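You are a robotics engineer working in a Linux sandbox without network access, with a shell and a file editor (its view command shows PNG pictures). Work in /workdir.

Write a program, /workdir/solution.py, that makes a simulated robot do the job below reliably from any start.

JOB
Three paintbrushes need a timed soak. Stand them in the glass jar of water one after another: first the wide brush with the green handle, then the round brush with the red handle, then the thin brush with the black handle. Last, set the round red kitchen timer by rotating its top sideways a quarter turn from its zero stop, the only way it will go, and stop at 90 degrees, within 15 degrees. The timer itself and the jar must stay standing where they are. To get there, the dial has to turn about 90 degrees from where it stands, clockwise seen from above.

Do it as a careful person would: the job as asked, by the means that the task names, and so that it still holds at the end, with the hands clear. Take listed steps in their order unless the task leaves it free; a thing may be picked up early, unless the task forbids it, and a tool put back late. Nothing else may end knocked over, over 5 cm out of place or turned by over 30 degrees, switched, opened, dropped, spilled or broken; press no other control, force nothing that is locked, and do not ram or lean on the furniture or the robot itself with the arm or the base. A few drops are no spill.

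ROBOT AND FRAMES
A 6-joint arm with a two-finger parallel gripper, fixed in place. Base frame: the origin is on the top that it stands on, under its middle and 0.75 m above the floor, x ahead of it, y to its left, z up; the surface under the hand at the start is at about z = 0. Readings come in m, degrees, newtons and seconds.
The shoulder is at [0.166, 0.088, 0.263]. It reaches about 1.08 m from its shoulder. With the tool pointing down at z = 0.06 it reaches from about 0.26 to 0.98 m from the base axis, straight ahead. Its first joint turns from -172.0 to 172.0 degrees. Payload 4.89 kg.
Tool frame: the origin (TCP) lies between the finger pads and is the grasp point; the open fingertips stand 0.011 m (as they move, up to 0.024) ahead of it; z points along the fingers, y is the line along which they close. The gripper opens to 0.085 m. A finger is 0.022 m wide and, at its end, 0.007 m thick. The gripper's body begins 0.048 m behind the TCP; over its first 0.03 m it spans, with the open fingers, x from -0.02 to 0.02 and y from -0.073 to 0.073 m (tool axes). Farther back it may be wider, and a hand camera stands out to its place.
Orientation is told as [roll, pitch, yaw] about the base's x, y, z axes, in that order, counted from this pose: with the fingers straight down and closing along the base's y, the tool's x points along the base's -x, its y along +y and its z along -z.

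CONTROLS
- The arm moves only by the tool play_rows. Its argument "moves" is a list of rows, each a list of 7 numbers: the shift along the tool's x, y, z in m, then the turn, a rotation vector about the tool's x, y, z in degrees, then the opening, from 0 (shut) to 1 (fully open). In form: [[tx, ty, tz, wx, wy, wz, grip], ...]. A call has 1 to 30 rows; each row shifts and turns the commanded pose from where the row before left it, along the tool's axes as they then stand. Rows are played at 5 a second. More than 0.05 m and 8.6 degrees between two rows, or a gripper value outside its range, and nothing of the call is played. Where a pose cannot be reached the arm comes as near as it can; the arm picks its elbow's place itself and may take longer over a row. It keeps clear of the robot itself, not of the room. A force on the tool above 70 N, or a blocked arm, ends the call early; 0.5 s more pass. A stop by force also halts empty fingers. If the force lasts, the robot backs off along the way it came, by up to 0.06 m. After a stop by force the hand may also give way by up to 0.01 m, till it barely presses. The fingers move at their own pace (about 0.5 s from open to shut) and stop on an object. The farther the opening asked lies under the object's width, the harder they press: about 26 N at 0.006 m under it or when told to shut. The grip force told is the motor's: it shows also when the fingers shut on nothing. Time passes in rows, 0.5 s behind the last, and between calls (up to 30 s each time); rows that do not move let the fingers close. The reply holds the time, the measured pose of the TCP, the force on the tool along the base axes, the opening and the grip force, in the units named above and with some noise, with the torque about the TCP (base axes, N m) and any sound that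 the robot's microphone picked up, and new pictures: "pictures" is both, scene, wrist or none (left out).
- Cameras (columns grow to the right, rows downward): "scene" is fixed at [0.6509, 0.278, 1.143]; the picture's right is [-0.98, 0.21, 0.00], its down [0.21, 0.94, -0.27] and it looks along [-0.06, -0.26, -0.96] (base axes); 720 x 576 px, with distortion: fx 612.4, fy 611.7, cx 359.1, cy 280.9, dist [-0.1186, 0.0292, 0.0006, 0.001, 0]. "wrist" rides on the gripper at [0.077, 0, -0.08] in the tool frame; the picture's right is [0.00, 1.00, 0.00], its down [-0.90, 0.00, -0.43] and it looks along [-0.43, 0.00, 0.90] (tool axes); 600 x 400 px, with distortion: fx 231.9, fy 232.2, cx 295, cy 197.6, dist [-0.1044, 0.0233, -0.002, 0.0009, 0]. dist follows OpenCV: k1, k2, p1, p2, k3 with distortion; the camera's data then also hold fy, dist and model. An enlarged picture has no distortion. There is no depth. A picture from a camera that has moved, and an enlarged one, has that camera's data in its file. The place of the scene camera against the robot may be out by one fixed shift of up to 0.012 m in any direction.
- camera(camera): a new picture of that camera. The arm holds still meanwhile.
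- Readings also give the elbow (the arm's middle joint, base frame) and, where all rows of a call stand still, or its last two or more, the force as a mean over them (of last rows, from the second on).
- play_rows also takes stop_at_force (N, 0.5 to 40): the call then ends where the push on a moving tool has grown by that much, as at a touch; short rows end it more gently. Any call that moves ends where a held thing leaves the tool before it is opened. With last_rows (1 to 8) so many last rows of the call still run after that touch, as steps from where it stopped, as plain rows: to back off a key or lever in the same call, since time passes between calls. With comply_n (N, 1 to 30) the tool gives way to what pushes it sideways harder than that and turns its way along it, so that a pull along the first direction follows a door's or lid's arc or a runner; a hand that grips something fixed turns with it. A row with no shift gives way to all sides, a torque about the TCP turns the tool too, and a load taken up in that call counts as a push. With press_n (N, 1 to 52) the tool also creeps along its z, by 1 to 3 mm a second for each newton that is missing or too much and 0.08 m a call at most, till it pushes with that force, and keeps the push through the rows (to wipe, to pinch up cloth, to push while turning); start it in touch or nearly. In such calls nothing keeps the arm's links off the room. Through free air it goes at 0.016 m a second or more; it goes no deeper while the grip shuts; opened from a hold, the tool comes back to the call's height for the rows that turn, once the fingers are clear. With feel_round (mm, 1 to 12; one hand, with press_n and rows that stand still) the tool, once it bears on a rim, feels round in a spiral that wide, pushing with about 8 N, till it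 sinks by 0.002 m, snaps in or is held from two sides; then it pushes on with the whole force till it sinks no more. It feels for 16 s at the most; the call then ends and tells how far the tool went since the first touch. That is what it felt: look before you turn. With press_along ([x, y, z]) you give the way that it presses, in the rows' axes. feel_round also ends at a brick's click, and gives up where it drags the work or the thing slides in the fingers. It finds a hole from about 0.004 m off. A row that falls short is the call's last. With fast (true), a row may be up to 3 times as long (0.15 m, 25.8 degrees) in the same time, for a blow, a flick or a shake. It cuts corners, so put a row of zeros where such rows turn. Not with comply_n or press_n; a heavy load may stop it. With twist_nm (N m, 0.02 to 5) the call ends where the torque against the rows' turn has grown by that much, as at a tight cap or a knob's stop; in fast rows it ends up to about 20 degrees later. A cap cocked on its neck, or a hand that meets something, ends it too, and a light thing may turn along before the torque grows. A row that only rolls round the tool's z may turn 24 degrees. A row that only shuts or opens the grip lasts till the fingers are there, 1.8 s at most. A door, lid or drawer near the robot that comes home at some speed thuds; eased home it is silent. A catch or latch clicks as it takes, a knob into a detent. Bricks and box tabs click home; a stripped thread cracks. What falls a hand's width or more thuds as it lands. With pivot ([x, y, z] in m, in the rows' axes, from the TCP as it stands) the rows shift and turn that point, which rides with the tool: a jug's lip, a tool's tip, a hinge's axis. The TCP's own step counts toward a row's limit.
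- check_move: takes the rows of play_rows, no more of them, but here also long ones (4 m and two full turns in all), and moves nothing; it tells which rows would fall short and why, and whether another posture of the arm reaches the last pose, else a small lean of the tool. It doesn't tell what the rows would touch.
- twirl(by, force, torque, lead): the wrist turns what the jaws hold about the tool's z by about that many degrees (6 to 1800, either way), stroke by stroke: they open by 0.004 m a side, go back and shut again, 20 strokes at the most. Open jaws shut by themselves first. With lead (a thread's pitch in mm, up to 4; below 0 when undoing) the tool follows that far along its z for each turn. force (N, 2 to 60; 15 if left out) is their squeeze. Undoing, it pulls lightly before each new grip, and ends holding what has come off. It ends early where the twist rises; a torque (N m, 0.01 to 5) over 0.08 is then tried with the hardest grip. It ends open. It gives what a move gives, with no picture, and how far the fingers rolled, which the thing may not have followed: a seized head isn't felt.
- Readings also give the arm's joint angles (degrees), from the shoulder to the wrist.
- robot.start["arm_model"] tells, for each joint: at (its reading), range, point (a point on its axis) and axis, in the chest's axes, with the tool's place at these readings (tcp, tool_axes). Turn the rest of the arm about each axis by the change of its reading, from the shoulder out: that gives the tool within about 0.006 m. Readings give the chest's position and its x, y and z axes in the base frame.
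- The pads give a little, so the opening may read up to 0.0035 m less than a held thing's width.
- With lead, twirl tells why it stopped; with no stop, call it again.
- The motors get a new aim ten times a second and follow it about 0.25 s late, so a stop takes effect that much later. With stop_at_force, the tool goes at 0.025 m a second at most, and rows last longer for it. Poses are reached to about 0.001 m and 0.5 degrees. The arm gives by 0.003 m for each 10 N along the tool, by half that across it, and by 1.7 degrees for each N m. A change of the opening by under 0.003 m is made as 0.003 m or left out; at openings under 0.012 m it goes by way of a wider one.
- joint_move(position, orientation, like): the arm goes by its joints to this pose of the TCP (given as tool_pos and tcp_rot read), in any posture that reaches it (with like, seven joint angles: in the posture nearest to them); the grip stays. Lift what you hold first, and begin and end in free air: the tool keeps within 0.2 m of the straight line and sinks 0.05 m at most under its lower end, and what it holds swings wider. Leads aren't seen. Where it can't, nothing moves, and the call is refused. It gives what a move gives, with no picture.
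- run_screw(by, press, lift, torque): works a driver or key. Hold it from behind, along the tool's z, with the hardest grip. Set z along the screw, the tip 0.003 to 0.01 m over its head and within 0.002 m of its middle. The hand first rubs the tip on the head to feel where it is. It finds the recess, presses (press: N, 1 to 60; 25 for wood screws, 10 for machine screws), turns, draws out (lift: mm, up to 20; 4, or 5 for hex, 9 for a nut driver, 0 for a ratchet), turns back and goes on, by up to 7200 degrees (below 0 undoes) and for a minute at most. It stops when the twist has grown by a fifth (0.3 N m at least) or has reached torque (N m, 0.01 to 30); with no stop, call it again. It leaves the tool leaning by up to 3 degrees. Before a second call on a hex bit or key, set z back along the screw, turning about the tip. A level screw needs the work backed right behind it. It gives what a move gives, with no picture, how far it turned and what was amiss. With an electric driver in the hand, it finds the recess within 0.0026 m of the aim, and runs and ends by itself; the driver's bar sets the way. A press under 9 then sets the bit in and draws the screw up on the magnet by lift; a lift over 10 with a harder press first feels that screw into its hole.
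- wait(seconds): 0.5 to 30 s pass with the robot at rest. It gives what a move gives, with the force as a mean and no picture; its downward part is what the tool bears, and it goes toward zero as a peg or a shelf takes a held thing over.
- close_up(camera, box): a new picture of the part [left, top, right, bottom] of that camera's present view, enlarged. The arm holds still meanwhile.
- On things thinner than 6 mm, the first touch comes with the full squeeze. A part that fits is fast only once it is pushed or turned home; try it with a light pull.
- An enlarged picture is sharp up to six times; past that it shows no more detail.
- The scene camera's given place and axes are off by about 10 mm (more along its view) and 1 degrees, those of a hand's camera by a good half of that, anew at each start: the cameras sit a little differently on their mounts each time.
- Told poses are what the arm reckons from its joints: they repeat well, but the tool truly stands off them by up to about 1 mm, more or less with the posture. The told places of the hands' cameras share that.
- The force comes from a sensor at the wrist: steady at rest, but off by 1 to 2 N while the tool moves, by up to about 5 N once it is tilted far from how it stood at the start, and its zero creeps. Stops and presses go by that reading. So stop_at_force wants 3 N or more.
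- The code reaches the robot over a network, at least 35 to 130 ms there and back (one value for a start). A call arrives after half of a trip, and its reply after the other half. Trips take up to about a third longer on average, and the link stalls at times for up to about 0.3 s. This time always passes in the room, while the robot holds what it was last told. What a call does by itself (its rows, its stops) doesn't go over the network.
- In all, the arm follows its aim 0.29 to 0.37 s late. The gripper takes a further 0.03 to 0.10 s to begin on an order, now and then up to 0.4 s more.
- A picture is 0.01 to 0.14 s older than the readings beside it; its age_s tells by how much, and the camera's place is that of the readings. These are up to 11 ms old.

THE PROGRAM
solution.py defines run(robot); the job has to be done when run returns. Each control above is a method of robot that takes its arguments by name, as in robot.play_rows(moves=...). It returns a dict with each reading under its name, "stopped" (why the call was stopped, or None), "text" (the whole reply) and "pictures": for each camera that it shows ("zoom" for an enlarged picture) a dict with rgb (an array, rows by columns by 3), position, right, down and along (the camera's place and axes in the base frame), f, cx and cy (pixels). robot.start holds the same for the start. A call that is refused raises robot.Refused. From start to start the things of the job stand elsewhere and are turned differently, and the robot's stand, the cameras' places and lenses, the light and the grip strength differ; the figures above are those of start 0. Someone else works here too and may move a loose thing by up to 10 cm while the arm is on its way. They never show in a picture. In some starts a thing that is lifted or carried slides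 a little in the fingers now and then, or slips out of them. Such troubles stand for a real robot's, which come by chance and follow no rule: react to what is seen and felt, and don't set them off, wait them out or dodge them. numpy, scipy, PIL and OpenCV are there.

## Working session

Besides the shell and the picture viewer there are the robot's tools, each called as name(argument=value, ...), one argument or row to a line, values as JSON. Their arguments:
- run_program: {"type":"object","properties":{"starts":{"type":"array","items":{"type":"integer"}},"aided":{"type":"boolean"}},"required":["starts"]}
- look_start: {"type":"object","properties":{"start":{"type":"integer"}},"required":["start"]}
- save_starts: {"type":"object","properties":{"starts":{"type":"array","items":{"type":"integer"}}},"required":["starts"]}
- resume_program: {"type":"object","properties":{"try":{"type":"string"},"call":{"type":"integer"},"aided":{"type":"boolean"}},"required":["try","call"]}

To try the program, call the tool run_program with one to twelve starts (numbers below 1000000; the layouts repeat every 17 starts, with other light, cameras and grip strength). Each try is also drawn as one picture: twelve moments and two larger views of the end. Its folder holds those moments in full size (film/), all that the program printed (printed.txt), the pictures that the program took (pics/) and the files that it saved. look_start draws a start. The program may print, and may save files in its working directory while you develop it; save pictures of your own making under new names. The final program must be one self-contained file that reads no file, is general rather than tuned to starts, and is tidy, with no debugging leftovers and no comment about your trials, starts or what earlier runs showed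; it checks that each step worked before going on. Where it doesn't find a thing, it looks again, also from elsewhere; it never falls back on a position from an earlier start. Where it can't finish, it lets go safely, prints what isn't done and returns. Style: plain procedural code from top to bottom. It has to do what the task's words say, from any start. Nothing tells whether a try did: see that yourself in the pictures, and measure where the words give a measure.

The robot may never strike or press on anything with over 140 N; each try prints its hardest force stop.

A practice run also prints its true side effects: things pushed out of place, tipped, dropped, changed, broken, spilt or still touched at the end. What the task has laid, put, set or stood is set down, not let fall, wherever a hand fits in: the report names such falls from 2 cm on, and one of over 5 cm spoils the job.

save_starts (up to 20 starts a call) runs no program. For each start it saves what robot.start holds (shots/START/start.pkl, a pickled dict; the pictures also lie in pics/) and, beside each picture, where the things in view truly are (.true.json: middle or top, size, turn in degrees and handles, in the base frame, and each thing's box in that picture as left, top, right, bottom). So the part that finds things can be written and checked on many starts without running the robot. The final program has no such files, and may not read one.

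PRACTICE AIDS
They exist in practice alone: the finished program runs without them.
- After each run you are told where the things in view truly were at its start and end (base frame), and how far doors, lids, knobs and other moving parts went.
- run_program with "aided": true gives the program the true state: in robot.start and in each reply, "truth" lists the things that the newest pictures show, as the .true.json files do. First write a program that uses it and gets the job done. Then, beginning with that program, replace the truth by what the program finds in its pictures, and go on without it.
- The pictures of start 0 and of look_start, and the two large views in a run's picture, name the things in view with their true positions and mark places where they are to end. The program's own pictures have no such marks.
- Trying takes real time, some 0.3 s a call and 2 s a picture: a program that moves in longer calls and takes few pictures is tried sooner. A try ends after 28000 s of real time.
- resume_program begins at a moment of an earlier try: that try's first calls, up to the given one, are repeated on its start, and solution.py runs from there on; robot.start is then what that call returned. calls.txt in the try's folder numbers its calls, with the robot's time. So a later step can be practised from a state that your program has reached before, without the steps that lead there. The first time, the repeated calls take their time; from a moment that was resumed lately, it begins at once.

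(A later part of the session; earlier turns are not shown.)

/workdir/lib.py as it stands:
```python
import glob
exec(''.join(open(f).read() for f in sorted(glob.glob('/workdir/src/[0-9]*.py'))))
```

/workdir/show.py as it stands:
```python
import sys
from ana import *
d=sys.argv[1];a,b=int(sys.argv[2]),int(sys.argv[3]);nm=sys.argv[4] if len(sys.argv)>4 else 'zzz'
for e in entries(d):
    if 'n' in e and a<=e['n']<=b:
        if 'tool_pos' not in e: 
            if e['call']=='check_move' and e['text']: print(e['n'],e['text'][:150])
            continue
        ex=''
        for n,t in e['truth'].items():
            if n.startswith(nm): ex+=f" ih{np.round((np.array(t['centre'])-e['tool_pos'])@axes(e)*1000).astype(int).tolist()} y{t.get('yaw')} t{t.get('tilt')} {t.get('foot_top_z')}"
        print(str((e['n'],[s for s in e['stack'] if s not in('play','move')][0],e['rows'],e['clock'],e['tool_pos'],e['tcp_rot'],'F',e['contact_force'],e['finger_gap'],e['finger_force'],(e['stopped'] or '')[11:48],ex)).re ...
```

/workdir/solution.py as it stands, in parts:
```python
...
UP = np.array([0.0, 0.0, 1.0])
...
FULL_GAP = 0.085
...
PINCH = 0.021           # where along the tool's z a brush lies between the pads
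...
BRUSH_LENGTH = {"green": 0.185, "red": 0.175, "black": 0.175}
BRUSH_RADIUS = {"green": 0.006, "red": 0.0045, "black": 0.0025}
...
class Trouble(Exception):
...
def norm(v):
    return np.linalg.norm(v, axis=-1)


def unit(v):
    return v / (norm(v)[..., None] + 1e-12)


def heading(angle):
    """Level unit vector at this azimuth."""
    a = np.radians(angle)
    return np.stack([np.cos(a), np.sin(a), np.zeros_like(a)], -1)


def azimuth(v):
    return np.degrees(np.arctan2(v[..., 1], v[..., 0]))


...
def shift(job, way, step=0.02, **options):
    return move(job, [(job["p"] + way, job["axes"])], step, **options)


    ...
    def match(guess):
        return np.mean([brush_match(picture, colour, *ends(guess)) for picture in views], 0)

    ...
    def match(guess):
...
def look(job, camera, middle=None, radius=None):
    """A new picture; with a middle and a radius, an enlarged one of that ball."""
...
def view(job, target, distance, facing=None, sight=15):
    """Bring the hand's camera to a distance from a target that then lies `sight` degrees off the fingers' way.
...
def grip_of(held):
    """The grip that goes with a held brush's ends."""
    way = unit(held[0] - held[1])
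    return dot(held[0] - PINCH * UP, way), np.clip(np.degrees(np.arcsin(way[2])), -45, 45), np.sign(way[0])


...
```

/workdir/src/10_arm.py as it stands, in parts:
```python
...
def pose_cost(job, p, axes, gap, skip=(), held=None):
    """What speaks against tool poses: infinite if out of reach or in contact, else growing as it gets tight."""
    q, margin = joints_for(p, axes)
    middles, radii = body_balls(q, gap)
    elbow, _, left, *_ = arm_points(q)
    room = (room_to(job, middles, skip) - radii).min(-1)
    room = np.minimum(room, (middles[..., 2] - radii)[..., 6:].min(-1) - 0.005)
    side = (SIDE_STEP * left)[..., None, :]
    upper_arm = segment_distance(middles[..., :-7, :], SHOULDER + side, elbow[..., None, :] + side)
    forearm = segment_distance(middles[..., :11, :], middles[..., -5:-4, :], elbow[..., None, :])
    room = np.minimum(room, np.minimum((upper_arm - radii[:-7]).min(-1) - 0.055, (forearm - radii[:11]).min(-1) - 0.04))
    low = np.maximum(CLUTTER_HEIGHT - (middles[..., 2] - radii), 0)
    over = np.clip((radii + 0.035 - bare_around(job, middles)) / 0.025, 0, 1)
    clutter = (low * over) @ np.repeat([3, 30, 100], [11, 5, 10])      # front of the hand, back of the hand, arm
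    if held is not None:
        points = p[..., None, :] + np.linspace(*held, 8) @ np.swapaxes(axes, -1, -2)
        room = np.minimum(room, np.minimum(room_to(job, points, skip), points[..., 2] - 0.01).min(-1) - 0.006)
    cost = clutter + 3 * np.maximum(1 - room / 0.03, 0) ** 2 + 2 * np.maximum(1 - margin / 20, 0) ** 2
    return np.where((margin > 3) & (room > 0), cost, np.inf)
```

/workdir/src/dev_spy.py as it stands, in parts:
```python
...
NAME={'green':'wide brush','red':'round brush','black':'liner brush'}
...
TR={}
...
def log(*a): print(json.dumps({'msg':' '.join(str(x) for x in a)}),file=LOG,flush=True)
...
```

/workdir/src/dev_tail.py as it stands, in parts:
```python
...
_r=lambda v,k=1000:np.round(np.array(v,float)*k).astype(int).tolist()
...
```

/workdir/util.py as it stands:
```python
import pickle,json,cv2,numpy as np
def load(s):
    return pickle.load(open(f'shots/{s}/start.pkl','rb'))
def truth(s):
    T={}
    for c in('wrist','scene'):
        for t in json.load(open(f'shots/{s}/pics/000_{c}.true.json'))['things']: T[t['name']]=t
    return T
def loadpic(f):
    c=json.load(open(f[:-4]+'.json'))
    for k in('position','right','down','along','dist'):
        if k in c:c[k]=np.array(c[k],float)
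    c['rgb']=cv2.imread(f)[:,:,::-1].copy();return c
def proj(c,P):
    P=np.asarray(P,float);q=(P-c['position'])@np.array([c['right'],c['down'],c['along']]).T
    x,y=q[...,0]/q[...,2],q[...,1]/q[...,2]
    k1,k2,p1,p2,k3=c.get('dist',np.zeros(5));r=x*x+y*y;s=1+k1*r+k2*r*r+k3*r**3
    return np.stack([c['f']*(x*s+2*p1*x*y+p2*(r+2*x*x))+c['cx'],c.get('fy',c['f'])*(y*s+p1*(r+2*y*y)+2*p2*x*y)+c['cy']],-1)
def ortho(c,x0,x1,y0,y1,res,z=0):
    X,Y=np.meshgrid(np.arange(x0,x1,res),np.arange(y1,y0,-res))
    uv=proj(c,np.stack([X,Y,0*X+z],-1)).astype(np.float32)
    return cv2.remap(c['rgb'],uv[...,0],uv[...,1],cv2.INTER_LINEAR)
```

```bash
cd /workdir && sed -i 's/np.repeat(\[3, 30, 100\]/np.repeat([3, 70, 200]/' src/10_arm.py && python3 tmp/t_plan.py | sed 's/cost //g;s/clr //g'
```

```text
0 g 138,30,1 ok 0.0/0.0 276/276 | r 80,0,1 RE 0.4/inf 207/186 | b 128,30,1 ok 0.0/0.0 146/146
1 g 138,20,1 ok 1.0/13.7 143/107 | r 80,0,1 RE 0.0/inf 231/234 | b 80,10,1 RE 0.5/inf 62/76
2 g 138,30,1 ok 0.0/0.0 252/252 | r 128,20,1 ok 23.6/50.1 33/-6 | b 80,10,1 RE 0.3/72.5 73/87
3 g 80,0,1 RE 1.7/inf 124/49 | r 60,0,1 RE 19.5/inf 97/127 | b 128,25,1 ok 1.0/1.7 219/225
4 g 80,0,-1 RE 0.4/inf 131/94 | r 60,-10,-1 RE 0.3/inf 253/314 | b 60,-20,-1 RE 1.1/21.4 31/48
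5 g 138,30,1 ok 0.4/0.4 136/136 | r 80,-10,1 RE 0.7/inf 179/224 | b 128,30,1 ok 0.0/0.0 214/214
6 g 80,0,1 RE 0.0/19.8 123/106 | r 80,0,1 RE 0.0/inf 242/223 | b 128,20,1 ok 0.0/3.6 167/153
7 g 80,0,1 RE 0.0/inf 200/152 | r 100,10,1 RE 1.4/51.5 63/95 | b 80,-20,-1 RE 0.0/21.3 132/105
8 g 80,0,1 RE 0.0/18.9 142/49 | r 80,0,1 RE 0.0/inf 150/223 | b 128,30,1 ok 0.0/0.0 312/312
9 g 138,30,1 ok 2.8/2.8 138/138 | r 128,20,1 ok 11.1/21.7 -4/-28 | b 80,-20,-1 RE 0.0/inf 183/274
10 g 80,0,1 RE 0.0/inf 187/244 | r 128,30,1 ok 0.0/0.0 65/65 | b 128,30,1 ok 0.0/0.0 248/248
11 g 100,0,1 RE 0.7/22.9 193/116 | r 100,0,-1 RE 0.0/33.1 160/104 | b 80,20,1 RE 0.5/inf 271/252
12 g 138,30,1 ok 0.0/0.0 255/255 | r 128,30,1 ok 0.0/0.0 277/277 | b 128,30,1 ok 0.0/0.0 86/86
13 g 138,30,1 ok 0.0/0.0 210/210 | r 128,30,1 ok 0.0/0.0 242/242 | b 128,30,1 ok 0.0/0.0 127/127
14 g 138,30,1 ok 0.0/0.0 202/202 | r 128,20,1 ok 0.0/6.6 98/65 | b 128,30,1 ok 0.0/0.0 263/263
15 g 138,30,1 ok 0.0/0.0 204/204 | r 128,30,1 ok 0.6/0.6 316/316 | b 60,-20,-1 RE 0.8/inf 131/20
16 g 138,20,1 ok 1.0/12.5 156/132 | r 80,0,1 RE 0.0/inf 213/83 | b 80,-20,-1 RE 0.1/inf 96/103
```

```bash
cd /workdir && cp src/dev_tail.py tmp/dev_tail_plain.py && cat > tmp/dev_collect.py <<'EOF'

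# ---- data collection: stereo pairs, held pictures; truth sets the held pose
def _shots(job):
    look(job,"wrist")
    job["robot"].close_up(camera="wrist",box=[150,0,450,200])
def _true_held(job,colour):
    t=TR[NAME[colour]];mid=(np.array(t['centre'])-job['p'])@job['axes'];mid[1]=0
    reach=grip_of(job['held'])[0]
    if reach>.11:
        way=unit(mid-PINCH*UP) if norm(mid-PINCH*UP)>.02 else unit(job['held'][0]-job['held'][1])
        s=(t['foot_top_z'][1]-t['foot_top_z'][0]-2*BRUSH_RADIUS[colour]*.9)/BRUSH_LENGTH[colour]
        if .2<s<.75: way=(heading(t['yaw'])*np.sqrt(1-s*s)-UP*s)@job['axes'];way[1]=0;way=unit(way)
        return np.array([mid+way*BRUSH_LENGTH[colour]/2,mid-way*BRUSH_LENGTH[colour]/2])
    return job['held']
def look_at_held(job,colour):
    _shots(job)
    h=_true_held(job,colour);moved=norm(h[0]-job['held'][0])
    log('held',colour,_r(moved))
    if moved<.012: return 0.
    job['held']=h;return moved
_set_gap=set_gap
def set_gap(job,gap):
    _set_gap(job,gap)
    if gap==0: _shots(job)
_pick=pick_up
_seen=set()
def pick_up(job,colour):
    if colour not in _seen:
        _seen.add(colour);tip,end=job['lying'][colour]
        set_gap(job,FULL_GAP)
        if view(job,end,.5,azimuth(tip-end)+90):
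            def stereo():
                look(job,'wrist');shift(job,.05*job['axes'][:,1]);look(job,'wrist')
            stereo()
    r=_pick(job,colour)
    if job['held'] is not None: log('HELD',json.dumps(job['held'].tolist()),json.dumps(job['offset']['wrist'].tolist()))
    return r
EOF
cat src/[0-9]*.py src/dev_spy.py tmp/dev_collect.py src/dev_tail.py > solution.py && python3 -m py_compile solution.py
cat > ana.py <<'EOF'
import json,sys,glob,re,numpy as np
from scipy.spatial.transform import Rotation
def entries(d): return [json.loads(l) for l in open(d+'/log.jsonl')]
def axes(e): return Rotation.from_euler('xyz',e['tcp_rot'],degrees=True).as_matrix()@np.diag([-1.,1,-1])
SHORT={'hover_over_brush':'hov','look_down_at':'dn','standing_brush':'st','held_brush':'held','pick_up':'pick','ranked_entries':'ent','calibrate':'cal','timer_side':'side','green':'G','red':'R','black':'B','True':'T','False':'F'}
def summary(d,hide):
    E=entries(d);last={};out=[];held=None;nchk=0
    for e in E:
        if 'msg' in e:
            m=e['msg'].replace('np.float64','').replace('np.int64','')
            if re.match(hide,m): continue
            for a,b in SHORT.items(): m=re.sub(r'\b'+a+r'\b',b,m)
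            out.append(m[:110].replace('(','').replace(')',''));continue
        if e['call']=='check_move':
            nchk+=bool(e['text']);continue
        e['text']=' | '.join(x for x in e['text'].split(' | ') if not x.startswith('stops so far'))
        st=[s for s in e['stack'] if s not in('play','move','g','shift')][:2]
        if e['text'] and 'changed by as much' not in e['text'] and e['call']=='play_rows': out.append(f"[{e['n']} {st} {e['text'][:90]}]")
        if 'tool_pos' not in e: continue
        for n,t in e['truth'].items():
            c=np.array(t['centre']);ih=(c-e['tool_pos'])@axes(e)
            if n in last:
                c0,ih0,g0=last[n]
                closed=g0<.015 and e['finger_gap']<.015 and np.linalg.norm(ih0)<.1 and 'brush' in n and abs(ih0[1])<.006
                if closed and np.linalg.norm(ih-ih0)>.004: out.append(f"<{e['n']} {st[0]} SLIP {n[:5]} {np.round(ih0*1000).astype(int).tolist()}>{np.round(ih*1000).astype(int).tolist()} z{c[2]} g{e['finger_gap']}>")
                elif g0>=.015 and np.linalg.norm(c-c0)>.008 and n!='dial' and not (c[2]>.05 and 'let_go' in st): out.append(f"<{e['n']} {st} MOVED {n[:5]} {np.round((c-c0)*1000).astype(int).tolist()} dist {np.linalg.norm(ih):.2f}>")
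            last[n]=(c,ih,e['finger_gap'])
    print(d[5:],'rej',nchk,';'.join(out).replace(', ',',').replace("'",''))
if __name__=='__main__':
    hide=r"finds|HELD|look_down_at \('\w+', [0-7]\)|search \('\w+', 'scene', True|ranked_entries \(0, 8"
    for d in sys.argv[1:]:
        if d.startswith('-'): hide=d[1:] or 'zzz' if not d.startswith('-+') else hide+'|'+d[2:]
        else: summary(d.rstrip('/'),hide)
EOF
```

```text
(no output)
```

run_program(
  starts=[9,2,7,3],
  aided=true,
)

```text
start 9: the program ran to its end; ended at 538 s after 315 calls; force stops 0; side effects: spilled 11 ml or g; gesso pump was pressed out of turn; something was spilt; picture: runs/015_start9/film.png
truly, at the start (base frame, m): wide brush middle [0.578, -0.431, 0.006], turned -58.0 degrees; rinse jar middle [0.405, -0.47, 0.046], turned -134.0 degrees; round brush middle [0.423, -0.62, 0.004], turned 58.0 degrees; liner brush middle [0.753, -0.54, 0.002], turned 171.0 degrees; dial middle [0.45, -0.233, 0.048], turned to 0.0 degrees (shut 0.0, open 355.0); kitchen timer middle [0.45, -0.233, 0.017], turned 125.0 degrees; wheel head middle [0.166, -0.428, 0.039], turned to -0.0 degrees (shut 0.0, open 360.0)
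truly, at the end (base frame, m): wide brush middle [0.414, -0.486, 0.082], turned 113.0 degrees; rinse jar middle [0.405, -0.47, 0.046], turned -134.0 degrees; round brush middle [0.404, -0.488, 0.077], turned 115.0 degrees; liner brush middle [0.423, -0.482, 0.078], turned 106.0 degrees; dial middle [0.45, -0.234, 0.048], turned to 90.6 degrees (shut 0.0, open 355.0); gesso pump middle [0.289, -0.749, 0.173], slid to -0.0 (shut 0.0, open 0.013); practice canvas board middle [0.297, -0.559, 0.002], turned 139.0 degrees; wheel head middle [0.166, -0.428, 0.039], turned to -0.0 degrees (shut 0.0, open 360.0); kitchen timer middle [0.45, -0.234, 0.017], turned 125.0 degrees; gesso cup middle [0.467, -0.707, 0.021], turned 135.0 degrees; gesso bottle middle [0.281, -0.758, 0.07], turned 138.0 degrees; black-tipped pen middle [0.137, -0.575, 0.005], turned -50.0 degrees; mixing cup middle [0.4, -0.781, 0.021], turned 135.0 degrees; black-tipped pen cap middle [0.101, -0.533, 0.005], turned -51.0 degrees; stirring stick middle [0.157, -0.664, 0.003], turned -42.0 degrees
truly, parts that move: dial turns from 0 (shut) to 355 (open) degrees: 0 at the start, 0 to 92.2 on the way, 90.6 at the end; wheel head turns from 0 (shut) to 360 (open) degrees: -0 at the start, -0 to -0 on the way, -0 at the end; gesso pump slides from 0 (shut) to 13 (open) mm: -0 at the start, -0 to 5 on the way, -0 at the end; mixer cup slides from 0 (shut) to 4 (open) mm: -0 at the start, -0 to -0 on the way, -0 at the end; mixer power button slides from 0 (shut) to 2 (open) mm: -0 at the start, -0 to -0 on the way, -0 at the end; blue paint flip lid turns from 0 (shut) to 150 (open) degrees: -0 at the start, -0 to -0 on the way, -0 at the end; dryer drawer slides from 0 (shut) to 205 (open) mm: -0 at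 the start, -0 to -0 on the way, -0 at the end
Done: three brushes soak and the timer is set.

start 2: the program ran to its end; ended at 375 s after 215 calls; force stops 0; side effects: none; picture: runs/015_start2/film.png
truly, at the start (base frame, m): wide brush middle [0.396, 0.514, 0.006], turned -123.0 degrees; rinse jar middle [0.313, 0.186, 0.046], turned 90.0 degrees; round brush middle [0.759, 0.672, 0.004], turned 87.0 degrees; liner brush middle [0.642, 0.446, 0.002], turned 62.0 degrees; dial middle [0.206, 0.244, 0.048], turned to 0.0 degrees (shut 0.0, open 355.0); kitchen timer middle [0.206, 0.244, 0.017], turned 43.0 degrees
truly, at the end (base frame, m): wide brush middle [0.327, 0.173, 0.082], turned 147.0 degrees; rinse jar middle [0.313, 0.186, 0.046], turned 90.0 degrees; round brush middle [0.333, 0.185, 0.078], turned 139.0 degrees; liner brush middle [0.32, 0.167, 0.077], turned 144.0 degrees; dial middle [0.206, 0.244, 0.048], turned to 90.3 degrees (shut 0.0, open 355.0); wheel head middle [0.463, 0.131, 0.039], turned to -0.0 degrees (shut 0.0, open 360.0); kitchen timer middle [0.206, 0.244, 0.017], turned 43.0 degrees; half-done ring painting middle [0.286, 0.018, 0.002], turned -141.0 degrees; black-tipped pen cap middle [0.568, 0.065, 0.005], turned 39.0 degrees; practice canvas board middle [0.594, 0.262, 0.002], turned -131.0 degrees; spoilt index card middle [0.245, -0.109, 0.001], its own corners [[0.174, -0.088, 0.0], [0.26, -0.181, 0.0], [0.316, -0.129, 0.0], [0.229, -0.037, 0.001]], 100% lying open; sponge middle [0.552, -0.028, 0.016]; black-tipped pen middle [0.61, 0.102, 0.005], turned 40.0 degrees
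truly, parts that move: dial turns from 0 (shut) to 355 (open) degrees: 0 at the start, 0 to 92.4 on the way, 90.3 at the end; wheel head turns from 0 (shut) to 360 (open) degrees: -0 at the start, -0 to -0 on the way, -0 at the end; tool drawer slides from 0 (shut) to 300 (open) mm: 0 at the start, 0 to 0 on the way, 0 at the end; gesso pump slides from 0 (shut) to 13 (open) mm: -0 at the start, -0 to -0 on the way, -0 at the end; dryer drawer slides from 0 (shut) to 205 (open) mm: -0 at the start, -0 to -0 on the way, -0 at the end; mixer power button slides from 0 (shut) to 2 (open) mm: -0 at the start, -0 to -0 on the way, -0 at the end; mixer cup slides from 0 (shut) to 4 (open) mm: -0 at the start, -0 to -0 on the way, -0 at the end
Done: three brushes soak and the timer is set.

start 7: the program ran to its end; ended at 532 s after 306 calls; force stops 0; side effects: none; picture: runs/015_start7/film.png
truly, at the start (base frame, m): wide brush middle [0.908, 0.01, 0.006], turned 138.0 degrees; rinse jar middle [0.392, -0.069, 0.046], turned 150.0 degrees; round brush middle [0.717, -0.141, 0.004], turned -6.0 degrees; liner brush middle [0.669, -0.051, 0.002], turned -2.0 degrees; dial middle [0.501, 0.029, 0.048], turned to 0.0 degrees (shut 0.0, open 355.0); gesso pump middle [0.635, -0.359, 0.173], slid to -0.0 (shut 0.0, open 0.013); gesso bottle middle [0.635, -0.37, 0.07], turned -180.0 degrees; blue paint pot lid middle [0.57, -0.48, 0.029], turned -180.0 degrees; stirring stick middle [0.48, -0.408, 0.003], turned 3.0 degrees; orange paint pot lid middle [0.495, -0.495, 0.029], turned -180.0 degrees; practice canvas board middle [0.505, -0.235, 0.002], turned -176.0 degrees; blue paint pot middle [0.57, -0.48, 0.016], turned -180.0 degrees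; mixer cup middle [0.72, -0.52, 0.082], slid to -0.0 (shut 0.0, open 0.004); orange paint flip lid middle [0.554, -0.606, 0.099], turned to -0.0 degrees (shut 0.0, open 150.0); green paint flip lid middle [0.503, -0.603, 0.099], turned to -0.0 degrees (shut 0.0, open 150.0); black-tipped pen middle [0.403, -0.359, 0.005], turned -5.0 degrees
truly, at the end (base frame, m): wide brush middle [0.393, -0.087, 0.082], turned 86.0 degrees; rinse jar middle [0.392, -0.069, 0.046], turned 150.0 degrees; round brush middle [0.383, -0.084, 0.077], turned 87.0 degrees; liner brush middle [0.402, -0.087, 0.077], turned 82.0 degrees; dial middle [0.501, 0.031, 0.048], turned to 88.6 degrees (shut 0.0, open 355.0); wheel head middle [0.32, -0.235, 0.039], turned to -0.0 degrees (shut 0.0, open 360.0); kitchen timer middle [0.501, 0.031, 0.017], turned 128.0 degrees; practice canvas board middle [0.505, -0.235, 0.002], turned -176.0 degrees; gesso pump middle [0.635, -0.359, 0.173], slid to -0.0 (shut 0.0, open 0.013); black-tipped pen cap middle [0.348, -0.356, 0.005], turned -6.0 degrees; black-tipped pen middle [0.403, -0.359, 0.005], turned -5.0 degrees; half-done ring painting middle [0.115, -0.19, 0.002], turned 174.0 degrees
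truly, parts that move: dial turns from 0 (shut) to 355 (open) degrees: 0 at the start, 0 to 90.2 on the way, 88.6 at the end; gesso pump slides from 0 (shut) to 13 (open) mm: -0 at the start, -0 to -0 on the way, -0 at the end; mixer cup slides from 0 (shut) to 4 (open) mm: -0 at the start, -0 to -0 on the way, -0 at the end; orange paint flip lid turns from 0 (shut) to 150 (open) degrees: -0 at the start, -0 to -0 on the way, -0 at the end; green paint flip lid turns from 0 (shut) to 150 (open) degrees: -0 at the start, -0 to -0 on the way, -0 at the end; wheel head turns from 0 (shut) to 360 (open) degrees: -0 at the start, -0 to -0 on the way, -0 at the end; dryer drawer slides from 0 (shut) to 205 (open) mm: -0 at the start, -0 to -0 on the way, -0 at the end; mixer power button slides from 0 (shut) to 2 (open) mm: -0 at the start, -0 to -0 on the way, -0 at the end
Done: three brushes soak and the timer is set.

start 3: the program ran to its end; ended at 264 s after 162 calls; force stops 6, the hardest at 74 N; side effects: none; picture: runs/015_start3/film.png
truly, at the start (base frame, m): wide brush middle [0.311, -0.219, 0.006], turned -46.0 degrees; rinse jar middle [0.222, -0.296, 0.046], turned 135.0 degrees; round brush middle [0.656, -0.736, 0.004], turned 136.0 degrees; liner brush middle [0.415, -0.4, 0.002], turned -139.0 degrees; dial middle [0.45, -0.255, 0.048], turned to 0.0 degrees (shut 0.0, open 355.0); wheel head middle [0.131, -0.392, 0.039], turned to -0.0 degrees (shut 0.0, open 360.0); gesso pump middle [0.266, -0.703, 0.173], slid to -0.0 (shut 0.0, open 0.013); black-tipped pen cap middle [0.065, -0.498, 0.005], turned -51.0 degrees; black-tipped pen middle [0.102, -0.539, 0.005], turned -50.0 degrees; sponge middle [-0.028, -0.481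, 0.016]; white paint pot lid middle [0.032, -0.633, 0.029], turned 135.0 degrees; yellow paint pot lid middle [-0.035, -0.594, 0.029], turned 135.0 degrees; practice canvas board middle [0.262, -0.523, 0.002], turned 139.0 degrees; stirring stick middle [0.121, -0.628, 0.003], turned -42.0 degrees; white paint pot middle [0.032, -0.633, 0.016], turned 135.0 degrees; yellow paint pot middle [-0.035, -0.594, 0.016], turned 135.0 degrees
truly, at the end (base frame, m): wide brush middle [0.206, -0.305, 0.082], turned 27.0 degrees; rinse jar middle [0.222, -0.296, 0.046], turned 135.0 degrees; round brush middle [0.203, -0.294, 0.078], turned 33.0 degrees; liner brush middle [0.414, -0.4, 0.002], turned -139.0 degrees; dial middle [0.45, -0.255, 0.048], turned to 0.0 degrees (shut 0.0, open 355.0); paint mixer plug middle [0.21, -1.049, 0.24], turned 135.0 degrees; blue paint flip lid middle [0.072, -0.854, 0.099], turned to -0.0 degrees (shut 0.0, open 150.0); blue paint bottle cap middle [0.072, -0.854, 0.087], turned 135.0 degrees; orange paint flip lid middle [0.034, -0.82, 0.099], turned to -0.0 degrees (shut 0.0, open 150.0); orange paint bottle cap middle [0.034, -0.82, 0.087], turned 154.0 degrees; green paint flip lid middle [0.0, -0.782, 0.099], turned to -0.0 degrees (shut 0.0, open 150.0); mixer cup middle [0.212, -0.877, 0.082], slid to -0.0 (shut 0.0, open 0.004); green paint bottle cap middle [0.0, -0.782, 0.087], turned 110.0 degrees; blue paint bottle middle [0.072, -0.854, 0.047], turned 135.0 degrees; dryer dial middle [0.274, -0.999, 0.111], turned to 0.0 degrees (shut 0.0, open 180.0); purple paint flip lid middle [-0.03, -0.756, 0.099], turned to -0.0 degrees (shut 0.0, open 150.0)
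truly, parts that move: dial turns from 0 (shut) to 355 (open) degrees: 0 at the start, 0 to 0 on the way, 0 at the end; wheel head turns from 0 (shut) to 360 (open) degrees: -0 at the start, -0 to -0 on the way, -0 at the end; gesso pump slides from 0 (shut) to 13 (open) mm: -0 at the start, -0 to -0 on the way, -0 at the end; mixer power button slides from 0 (shut) to 2 (open) mm: -0 at the start, -0 to -0 on the way, -0 at the end; dryer drawer slides from 0 (shut) to 205 (open) mm: -0 at the start, -0 to -0 on the way, -0 at the end; mixer cup slides from 0 (shut) to 4 (open) mm: -0 at the start, -0 to -0 on the way, -0 at the end; blue paint flip lid turns from 0 (shut) to 150 (open) degrees: -0 at the start, -0 to -0 on the way, -0 at the end; orange paint flip lid turns from 0 (shut) to 150 (open) degrees: -0 at the start, -0 to -0 on the way, -0 at the end
Stopped: the thin black brush is out of reach.
Not done: the thin black brush is not in the jar; the timer is not set.
```

```bash
cd /workdir && python3 ana.py '-+held \w+ [0-9]$|held \w+ 1[01]$' runs/015_*
```

```text
015_start2 rej 3 cal [-5,-5,4],[-3,-4,0],0;hov G,138,30,1,T,1;pick G,8.8;st G,41,[4,9];hov R,128,20,1,T,2;pick R,6.3;st G,45,[4,6];st R,42,[2,3];hov B,80,10,1,F,2;pick B,4.9;lay_down B;hov B,128,30,1,T,0;pick B,3.5;st G,52,[4,9];st R,41,[4,11];st B,26,[3,6];st G,46,[1,3];st R,36,[4,2];st B,26,[5,4];st G,45,[4,4];st R,36,[3,3];st B,30,[4,4];side 10,2.0;side 171,0.9;read_timer 314,313,20;twist_dial 93;side 174,1.2;read_timer 313,42,12;dial_angle 91,93,91.8;st G,47,[6,4];st R,41,[4,2];st B,33,[2,2]
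015_start3 rej 0 cal [2,-3,16],[7,6,0],1;hov G,80,0,1,F,4;<32 [pick_up,pick_up] MOVED wide  [-34,53,0] dist 0.09>;[34 [set_gap,set_gap] stopped in row 3: the force on the tool passed its limit at 70 N (the readings are from af];<35 [set_gap,set_gap] MOVED wide  [-9,-6,0] dist 0.08>;pick G,9.7;<45 lay_down SLIP liner [-31,1,48]>[-32,-1,25] z0.002 g0.0097>;lay_down G;hov G,138,30,1,T,3;<62 pick_up SLIP liner [71,-3,70]>[52,-3,141] z0.002 g0.0087>;pick G,8.7;st G,50,[1,3];hov R,60,0,1,F,2;pick R,8.7;lay_down R;hov R,128,30,1,T,2;pick R,6.5;st G,52,[1,3];st R,48,[1,2];[152 [travel,<genexpr>] stopped in row 21: the force on the tool passed its limit at 70 N (the readings are from a];[154 [travel,<genexpr>] stopped in row 3: the force on the tool passed its limit at 70 N (the readings are from af];[156 [travel,<genexpr>] stopped in row 3: the force on the tool passed its limit at 74 N (the readings are from af];[158 [travel,<genexpr>] stopped in row 5: the force on the tool passed its limit at 70 N (the readings are from af];[160 [travel,<genexpr>] stopped in row 4: the force on the tool passed its limit at 70 N (the readings are from af]
015_start7 rej 0 cal [1,5,5],[6,9,0],1;hov G,80,0,1,F,3;pick G,11.5;[45 [travel,lay_down] heard: thud | stopped in row 30: the held thing left the tool; the commanded pose is now t];<45 travel SLIP wide  [-8,0,18]>[-14,-4,94] z0.006 g0.0>;lay_down G;search G,scene,F,None;locate G,T;hov G,138,30,1,T,3;[62 [pick_up,pick_up] stopped in row 5: the held thing left the tool; the commanded pose is now the measured one];<62 pick_up SLIP wide  [39,0,46]>[14,-1,104] z0.006 g0.0>;pick G,0.0;search G,scene,F,None;locate G,T;hov G,138,30,1,T,2;pick G,8.7;st G,48,[3,4];hov R,100,10,1,F,1;[121 [pick_up,pick_up] stopped in row 6: the held thing left the tool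; the commanded pose is now the measured one];<121 pick_up SLIP round [12,1,24]>[0,1,96] z0.004 g0.0>;pick R,0.0;search R,scene,F,None;locate R,T;hov R,100,10,1,F,2;pick R,8.0;lay_down R;hov R,128,30,1,T,3;pick R,6.4;st G,48,[3,5];st R,43,[4,9];hov B,80,-20,-1,F,2;pick B,4.8;lay_down B;hov B,128,30,1,T,1;[221 [pick_up,pick_up] stopped in row 5: the held thing left the tool; the commanded pose is now the measured one];<221 pick_up SLIP liner [34,0,46]>[14,0,108] z0.002 g0.0>;pick B,0.0;search B,scene,F,None;locate B,T;hov B,128,30,1,T,1;pick B,3.7;held B 12;st G,56,[3,5];st R,42,[4,10];st B,29,[3,5];side 8,0.6;side 5,0.9;side 152,1.4;read_timer 40,40,24;twist_dial 93;side 158,1.3;read_timer 38,128,12;dial_angle 90,93,89.6;st G,54,[3,5];st R,42,[3,8];st B,29,[2,5]
015_start9 rej 0 cal [-4,-3,9],[-2,9,0],0;hov G,138,30,1,T,3;pick G,9.0;st G,43,[0,1];hov R,128,20,1,T,2;pick R,36.5;locate R,T;hov R,128,25,1,T,2;pick R,36.5;locate R,T;hov R,128,20,1,T,2;[100 [pick_up,pick_up] stopped in row 5: the held thing left the tool; the commanded pose is now the measured one];<100 pick_up SLIP round [39,-1,38]>[21,1,104] z0.004 g0.0>;pick R,0.0;locate R,T;hov R,80,0,-1,F,1;pick R,8.3;lay_down R;hov R,128,30,1,T,3;pick R,6.4;st R,42,[2,2];st G,43,[2,0];[166 [stereo,pick_up] out of reach,approached as far as the arm can: row 2 (row 2: joint 3 at its end (1 is at ];hov B,None,201;pick B,56.0;search B,scene,F,None;locate B,T;hov B,80,-20,-1,F,3;pick B,4.8;lay_down B;hov B,128,30,1,T,1;pick B,3.5;[228 [travel,<genexpr>] heard: thud | stopped in row 7: the held thing left the tool; the commanded pose is now th];<228 travel SLIP liner [34,-1,47]>[58,38,235] z0.002 g0.0>;st B,26,[281,203];st R,45,[2,8];st G,43,[3,7];st B,26,[275,167];st R,45,[4,2];st G,39,[4,1];st B,16,[275,172];st R,41,[3,3];st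 G,39,[2,2];locate B,T;hov B,128,20,1,T,1;pick B,3.5;st B,29,[2,3];st R,41,[2,2];st G,45,[2,1];side 157,0.7;read_timer 35,35,11;twist_dial 93;side 163,0.2;read_timer 35,124,13;dial_angle 91,93,91.6;st G,46,[4,2];st R,46,[4,9];st B,29,[2,5]
```

```bash
cd /workdir && python3 show.py runs/015_start3 28 38 wide; python3 show.py runs/015_start3 146 162 | cut -c1-170; python3 show.py runs/015_start7 55 62 wide;python3 show.py runs/015_start7 116 121 round; python3 show.py runs/015_start7 216 221 liner; python3 show.py runs/015_start9 95 100 round
```

```text
(28,set_gap,3,50.4,[0.3136,-0.1494,0.4075],[0.0,0.0,-135.0],F,[0.3,0.2,-0.1],0.056,0.0,, ih[-51,47,401] y-46.0 t2 [-0.003,0.014])
(30,travel,15,54.5,[0.3146,-0.2269,0.1001],[0.4,0.1,134.4],F,[0.5,-0.1,0.3],0.056,0.1,, ih[-8,-4,94] y-46.0 t2 [-0.003,0.014])
(32,pick_up,4,57.6,[0.3173,-0.2256,0.0559],[-0.2,0.0,134.4],F,[0.2,0.4,0.2],0.0359,0.1,, ih[-71,-13,50] y-46.0 t82 [-0.003,0.015])
(33,pick_up,14,60.9,[0.3175,-0.2254,0.0232],[-0.1,0.0,134.4],F,[0.4,0.1,0.4],0.0359,0.1,row 14: the force on the tool changed, ih[-71,-13,17] y-46.0 t82 [-0.003,0.015])
(34,set_gap,3,62.6,[0.3177,-0.2255,0.0246],[-0.1,0.0,134.4],F,[0.2,-0.2,0.3],0.016,0.1,row 3: the force on the tool passed i, ih[-71,-11,19] y-56.0 t106 [-0.004,0.016])
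(35,set_gap,3,64.1,[0.3177,-0.2255,0.0246],[-0.1,0.0,134.4],F,[0.1,0.0,0.1],0.0097,34.4,, ih[-73,0,19] y-46.0 t107 [-0.003,0.016])
(38,pick_up,6,66.3,[0.3173,-0.2259,0.0993],[-0.1,0.0,134.4],F,[0.2,-0.1,-0.4],0.0097,33.4,, ih[-74,0,18] y-46.0 t107 [0.072,0.091])
(148,travel,21,247.2,[0.2231,-0.2948,0.3015],[0.1,0.2,-30.0],F,[0.4,0.2,0.2],0.0851,0.0,,)
(150,set_gap,3,250.9,[0.223,-0.2948,0.3015],[0.1,0.2,-30.1],F,[0.5,0.0,0.0],0.0851,0.2,,)
(152,travel,21,255.7,[0.0787,-0.8918,0.3374],[-23.2,-19.9,-42.0],F,[0.3,3.9,-1.4],0.0851,0.1,row 21: the force on the tool passed ,)
(154,travel,3,257.1,[0.0852,-0.9026,0.3397],[-22.9,-24.6,-51.2],F,[0.0,4.1,-1.0],0.0851,0.0,row 3: the force on the tool passed i,)
(156,travel,5,258.4,[0.0821,-0.9019,0.3386],[-26.1,-23.5,-46.2],F,[1.7,5.3,-1.1],0.0851,0.1,row 3: the force on the tool passed i,)
(158,travel,5,260.1,[0.0928,-0.9121,0.3361],[-15.4,-29.4,-67.5],F,[-2.8,0.3,-1.5],0.0851,0.0,row 5: the force on the tool passed i,)
(160,travel,9,261.6,[0.089,-0.9098,0.3365],[-20.3,-29.0,-60.4],F,[-1.2,2.5,-1.1],0.0857,0.0,row 4: the force on the tool passed i,)
(161,set_gap,3,263.1,[0.089,-0.9091,0.3377],[-20.1,-28.6,-59.6],F,[-2.3,0.5,-0.9],0.0564,0.1,,)
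(162,shift,2,264.4,[0.089,-0.9091,0.3377],[-20.1,-28.6,-59.6],F,[-2.1,0.4,-1.0],0.0564,0.1,,)
(56,pick_up,4,106.1,[0.8579,0.0681,0.0564],[-0.5,30.0,92.2],F,[0.4,0.7,2.4],0.0363,0.1,, ih[30,2,76] y-88.0 t12 [-0.004,0.015])
(57,pick_up,14,109.5,[0.8576,0.0601,0.0251],[0.3,30.2,92.6],F,[0.2,0.3,3.0],0.0363,0.1,row 14: the force on the tool changed, ih[39,1,45] y-88.0 t12 [-0.004,0.015])
(58,set_gap,3,111.4,[0.8579,0.0604,0.0262],[0.2,30.2,92.5],F,[1.6,0.7,4.3],0.0168,0.7,, ih[39,1,46] y-88.0 t12 [-0.004,0.015])
(59,set_gap,3,113.1,[0.8577,0.06,0.0262],[0.1,30.2,92.5],F,[0.2,-0.5,4.9],0.0087,22.6,, ih[39,0,46] y-88.0 t7 [-0.003,0.014])
(62,pick_up,6,114.8,[0.8562,0.0768,0.0889],[0.1,30.2,92.5],F,[0.3,-0.1,1.8],0.0,18.2,row 5: the held thing left the tool; , ih[14,-1,104] y-88.0 t8 [-0.003,0.015])
(116,pick_up,14,218.7,[0.701,-0.1393,0.0244],[-0.1,10.0,174.7],F,[-0.4,0.3,1.2],0.0361,0.0,row 14: the force on the tool changed, ih[12,0,23] y-6.0 t1 [-0.002,0.011])
(117,set_gap,3,220.2,[0.7011,-0.1399,0.0256],[0.0,10.0,174.7],F,[-1.0,-0.2,3.1],0.0161,0.5,, ih[12,0,24] y-6.0 t1 [-0.002,0.011])
(118,set_gap,3,226.4,[0.7012,-0.1399,0.0257],[0.0,10.1,174.7],F,[-0.6,1.2,2.8],0.008,3.3,, ih[12,1,24] y-5.0 t2 [-0.002,0.011])
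(121,pick_up,6,228.3,[0.6946,-0.1388,0.0984],[0.0,10.2,174.7],F,[-0.2,0.1,-0.5],0.0,18.6,row 6: the held thing left the tool; , ih[0,1,96] y-6.0 t5 [-0.002,0.011])
(216,pick_up,14,390.0,[0.6376,-0.0181,0.0254],[-0.2,29.6,134.9],F,[-0.4,1.0,1.9],0.0361,0.2,row 14: the force on the tool changed, ih[34,0,46] y-45.0 t1 [-0.001,0.006])
(217,set_gap,3,391.6,[0.6373,-0.0178,0.0261],[-0.1,29.6,134.9],F,[-1.9,1.3,3.6],0.0161,0.5,, ih[34,0,47] y-45.0 t1 [-0.001,0.006])
(218,set_gap,3,393.3,[0.6372,-0.018,0.026],[-0.1,29.7,135.0],F,[-0.6,0.5,2.7],0.0037,18.6,, ih[34,0,46] y-45.0 t1 [-0.001,0.006])
(221,pick_up,6,395.0,[0.6251,-0.0059,0.0885],[-0.1,29.6,135.0],F,[-0.4,0.7,0.2],0.0,19.0,row 5: the held thing left the tool; , ih[14,0,108] y-45.0 t1 [-0.001,0.006])
(95,pick_up,14,163.7,[0.3982,-0.6624,0.0256],[-0.3,19.5,-121.5],F,[-1.2,0.2,1.6],0.0365,0.0,row 14: the force on the tool changed, ih[39,-1,37] y58.0 t1 [-0.002,0.011])
(96,set_gap,3,165.2,[0.3984,-0.6628,0.0266],[-0.1,19.4,-121.5],F,[-0.2,-0.2,3.3],0.0163,0.1,, ih[39,-1,38] y58.0 t1 [-0.002,0.011])
(97,set_gap,3,166.8,[0.3977,-0.6628,0.0265],[-0.1,19.4,-121.4],F,[-0.1,-0.2,3.3],0.0064,22.5,, ih[39,-1,38] y59.0 t4 [-0.002,0.01])
(100,pick_up,6,168.5,[0.3923,-0.6731,0.0951],[-0.1,19.4,-121.5],F,[-1.4,0.4,0.0],0.0,18.7,row 5: the held thing left the tool; , ih[21,1,104] y60.0 t12 [-0.003,0.011])
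```

View /workdir/runs/015_start3/film.png

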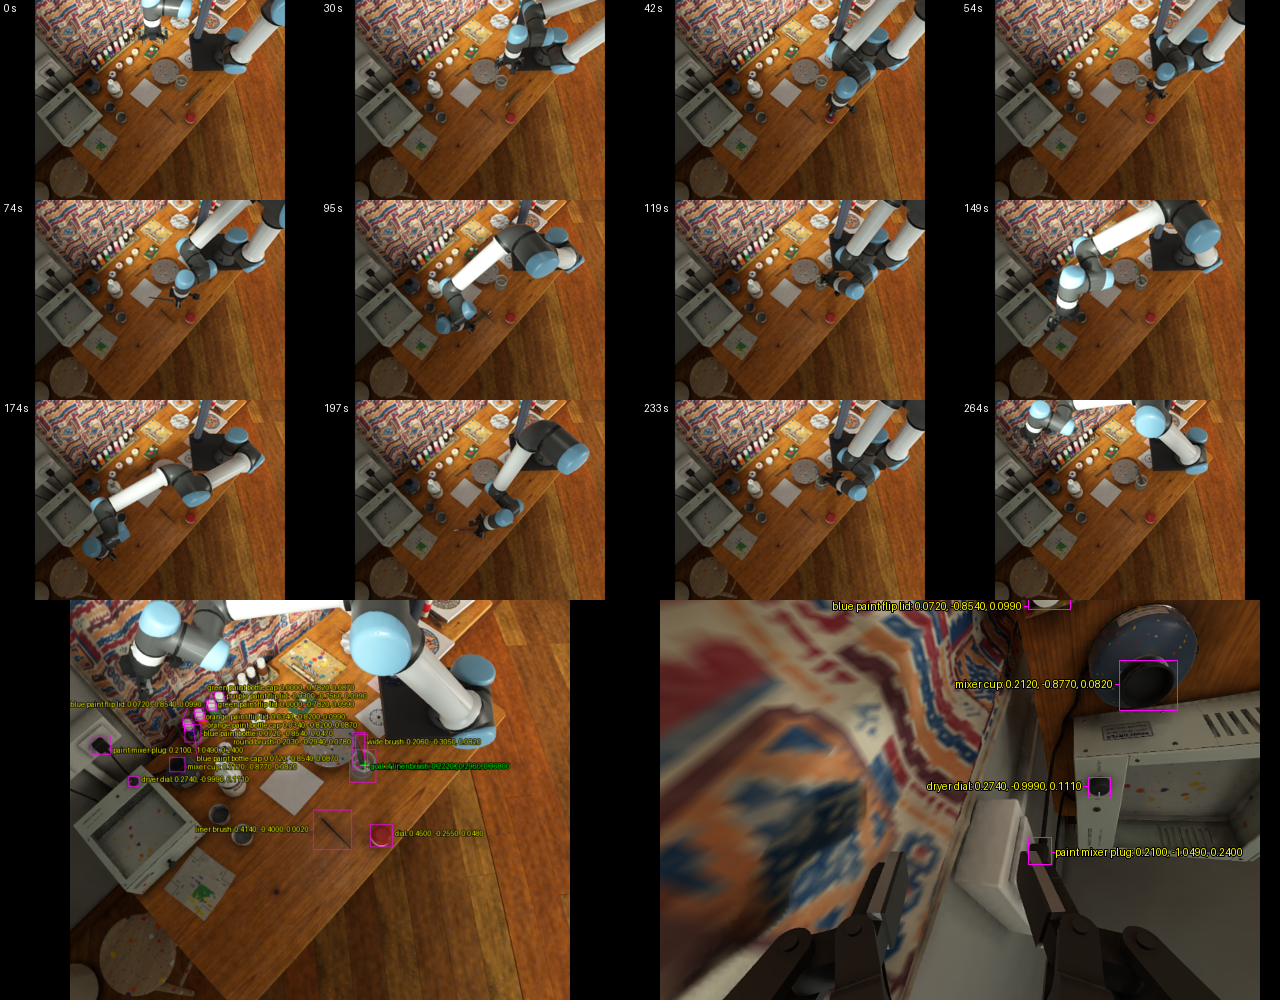

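```bash
cd /workdir && python3 ana.py '-(?!search|finds \(.black)' runs/015_start3 | cut -c1-500; ls runs/013_start7 runs/010_start7; python3 show.py runs/013_start7 8 32 liner | cut -c1-200; python3 show.py runs/010_start7 1 200 wide | grep -n "pick" | head -12| cut -c1-200; sed -n 1,68p src/dev_aided.py | grep -n "pick" 
```

```text
015_start3 rej 0 search jar,scene,T,8;search timer,scene,T,12;search G,scene,T,13;search R,scene,T,13;finds B,[29,20,18,8];finds B,[41];search B,scene,T,911;<32 [pick_up,pick_up] MOVED wide  [-34,53,0] dist 0.09>;[34 [set_gap,set_gap] stopped in row 3: the force on the tool passed its limit at 70 N (the readings are from af];<35 [set_gap,set_gap] MOVED wide  [-9,-6,0] dist 0.08>;<45 lay_down SLIP liner [-31,1,48]>[-32,-1,25] z0.002 g0.0097>;<62 pick_up SLIP liner [71,-3,70]>[52,-3,141] z0.002 g0
runs/010_start7:
calls.txt
film
film.png
log.jsonl
pics
printed.txt
solution.py

runs/013_start7:
calls.txt
film
film.png
log.jsonl
pics
printed.txt
solution.py
(8,shift,2,12.3,[0.621,-0.0499,0.0315],[0.0,-20.1,-1.9],F,[-0.1,1.1,-1.7],0.0037,18.7,, ih[-37,0,39] y-1.0 t8 [0.004,0.011])
(9,shift,2,13.4,[0.6208,-0.0495,0.0273],[0.0,-20.1,-1.9],F,[-0.5,1.1,-0.8],0.0037,19.0,, ih[-37,0,38] y-2.0 t8 [0.0,0.007])
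(10,set_gap,3,15.0,[0.6208,-0.0494,0.0273],[0.0,-20.1,-1.9],F,[-0.3,1.1,-0.8],0.0299,0.0,, ih[-37,0,40] y-2.0 t10 [-0.001,0.006])
(11,shift,2,16.1,[0.6208,-0.0497,0.0419],[0.0,-20.1,-1.9],F,[-0.2,1.6,-1.0],0.0299,0.0,, ih[-32,0,54] y-2.0 t10 [-0.001,0.006])
(13,run,2,17.4,[0.6219,-0.0471,0.0397],[0.0,-20.1,-1.9],F,[-0.8,0.7,-1.1],0.0361,0.0,, ih[-31,-2,52] y-2.0 t10 [-0.001,0.006])
(14,run,8,19.5,[0.6212,-0.0467,0.0252],[0.0,-20.1,-1.9],F,[0.2,0.5,-0.1],0.0361,0.0,row 8: the force on the tool changed , ih[-37,-3,38] y-2.0 t10 [-0.001,0.006])
(15,run,5,21.8,[0.6209,-0.0465,0.0264],[0.0,-20.1,-1.9],F,[-0.4,0.6,2.3],0.0037,18.6,, ih[-37,-2,39] y-4.0 t3 [-0.001,0.006])
(16,shift,2,23.0,[0.6208,-0.0467,0.0312],[0.0,-20.1,-1.9],F,[-0.6,0.9,-1.6],0.0037,18.8,, ih[-37,-2,38] y-4.0 t3 [0.004,0.011])
(17,shift,2,24.1,[0.6209,-0.0464,0.0274],[0.0,-20.0,-1.9],F,[-0.5,1.0,-0.9],0.0037,18.7,, ih[-37,-2,39] y-4.0 t3 [0.0,0.007])
(18,set_gap,3,25.9,[0.6209,-0.0464,0.0273],[0.0,-20.0,-1.9],F,[-0.6,1.0,-0.8],0.0299,0.1,, ih[-37,-2,40] y-4.0 t1 [-0.001,0.006])
(19,shift,2,27.0,[0.621,-0.0468,0.0419],[0.0,-20.1,-1.9],F,[-0.4,0.9,-1.8],0.0299,0.1,, ih[-31,-2,54] y-4.0 t1 [-0.001,0.006])
(21,run,2,28.9,[0.6211,-0.0487,0.0398],[0.0,-20.1,-4.0],F,[-0.9,1.1,-1.1],0.0361,0.0,, ih[-32,2,52] y-4.0 t1 [-0.001,0.006])
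(22,run,8,31.0,[0.6214,-0.0488,0.0252],[0.0,-20.1,-4.0],F,[0.0,0.5,0.1],0.0361,0.0,row 8: the force on the tool changed , ih[-37,2,38] y-4.0 t1 [-0.001,0.006])
(23,run,10,34.6,[0.6214,-0.0491,0.0262],[0.0,-20.0,-4.0],F,[-0.2,0.9,2.8],0.0037,19.0,, ih[-38,0,38] y-3.0 t9 [-0.001,0.006])
(24,shift,2,35.8,[0.6212,-0.049,0.0311],[0.0,-20.0,-4.0],F,[-0.4,0.6,-0.7],0.0037,19.5,, ih[-37,0,38] y-3.0 t9 [0.004,0.011])
(25,shift,2,36.9,[0.6212,-0.049,0.0269],[0.0,-19.9,-4.0],F,[-0.1,0.9,-0.3],0.0037,18.9,, ih[-37,0,39] y-3.0 t9 [0.0,0.007])
(26,set_gap,3,38.4,[0.6212,-0.049,0.0268],[0.0,-19.9,-4.0],F,[-0.5,1.0,-0.3],0.0299,0.0,, ih[-37,0,40] y-3.0 t10 [-0.001,0.006])
(27,shift,2,39.6,[0.6216,-0.0491,0.0426],[0.0,-20.0,-4.0],F,[0.0,0.8,-1.4],0.0299,0.0,, ih[-31,0,54] y-3.0 t10 [-0.001,0.006])
(29,run,2,40.8,[0.6216,-0.0468,0.0393],[0.0,-20.0,-3.0],F,[-0.4,0.8,-0.6],0.0179,0.0,, ih[-32,-3,51] y-3.0 t10 [-0.001,0.006])
(30,run,8,42.8,[0.6211,-0.0464,0.0265],[0.0,-19.9,-3.0],F,[-0.4,0.4,-0.1],0.0179,0.1,row 7: the force on the tool changed , ih[-37,-3,39] y-3.0 t10 [-0.001,0.006])
(31,run,3,44.4,[0.621,-0.0464,0.0264],[0.0,-20.0,-3.0],F,[-0.9,0.4,-1.1],0.0037,19.4,, ih[-38,-1,39] y-4.0 t47 [-0.001,0.006])
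(32,shift,2,45.5,[0.6211,-0.0464,0.0322],[0.0,-20.0,-3.0],F,[-0.8,1.3,-0.6],0.0037,18.4,, ih[-38,-1,39] y-4.0 t47 [0.005,0.012])
7:(20,pick_up,4,26.9,[0.8986,0.0181,0.0558],[0.1,-0.2,-42.0],F,[0.5,0.1,0.5],0.0361,0.0,, ih[-12,0,50] y138.0 t2 [-0.003,0.014])
8:(21,pick_up,14,30.3,[0.8988,0.0179,0.0228],[0.0,-0.1,-42.0],F,[0.6,0.2,1.6],0.0361,0.1,row 14: the force on the tool changed, ih[-12,0,17] y138.0 t2 [-0.003,0.014])
10:(23,pick_up,6,33.8,[0.8987,0.0179,0.0976],[0.0,-0.2,-42.0],F,[0.3,0.2,0.0],0.0115,22.5,, ih[-11,0,19] y138.0 t5 [0.07,0.088])
19:(36,pick_up,4,50.4,[0.8142,0.0094,0.0565],[-0.2,30.0,0.1],F,[1.9,-1.2,2.4],0.0363,0.1,, ih[29,1,75] y-180.0 t8 [-0.003,0.015])
20:(37,pick_up,14,53.8,[0.8074,0.0105,0.0253],[-0.1,30.0,0.2],F,[2.3,-1.8,4.0],0.0363,0.2,row 14: the force on the tool changed, ih[39,0,45] y-180.0 t8 [-0.003,0.015])
22:(39,pick_up,6,57.5,[0.826,0.0109,0.0976],[-0.2,30.0,0.1],F,[1.5,-1.6,1.9],0.0087,22.8,, ih[39,-1,46] y-179.0 t3 [0.069,0.085])
34:(63,pick_up,4,91.1,[0.6587,-0.1349,0.0567],[0.1,30.1,173.8],F,[-0.8,1.5,-1.0],0.0363,0.1,, ih[-226,-19,-161] y72.0 t88 [0.001,0.162])
35:(64,pick_up,14,94.5,[0.6668,-0.1357,0.0251],[0.0,30.1,174.2],F,[-1.1,1.7,0.0],0.0368,0.2,row 14: the force on the tool changed, ih[-218,-21,-192] y72.0 t88 [0.001,0.162])
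37:(66,pick_up,6,98.0,[0.6474,-0.1341,0.0975],[0.0,30.1,174.2],F,[-0.6,1.3,-1.7],0.0064,22.2,, ih[-237,-21,-119] y72.0 t88 [0.001,0.162])
50:(91,pick_up,4,130.7,[0.6159,-0.0491,0.0569],[0.1,20.1,177.9],F,[-0.9,0.8,-0.2],0.0361,0.0,, ih[-206,45,-102] y72.0 t88 [0.001,0.162])
51:(92,pick_up,14,134.0,[0.6217,-0.0495,0.0252],[0.0,20.1,177.8],F,[-0.6,1.3,0.5],0.0361,0.1,row 14: the force on the tool changed, ih[-200,46,-134] y72.0 t88 [0.001,0.162])
53:(94,pick_up,6,137.5,[0.6083,-0.0488,0.0988],[0.0,20.0,177.8],F,[-0.7,0.8,-1.5],0.0037,18.5,, ih[-213,46,-60] y72.0 t88 [0.001,0.162])
46:            ch=pick_up(job,colour);log('picked',colour,ch)
```

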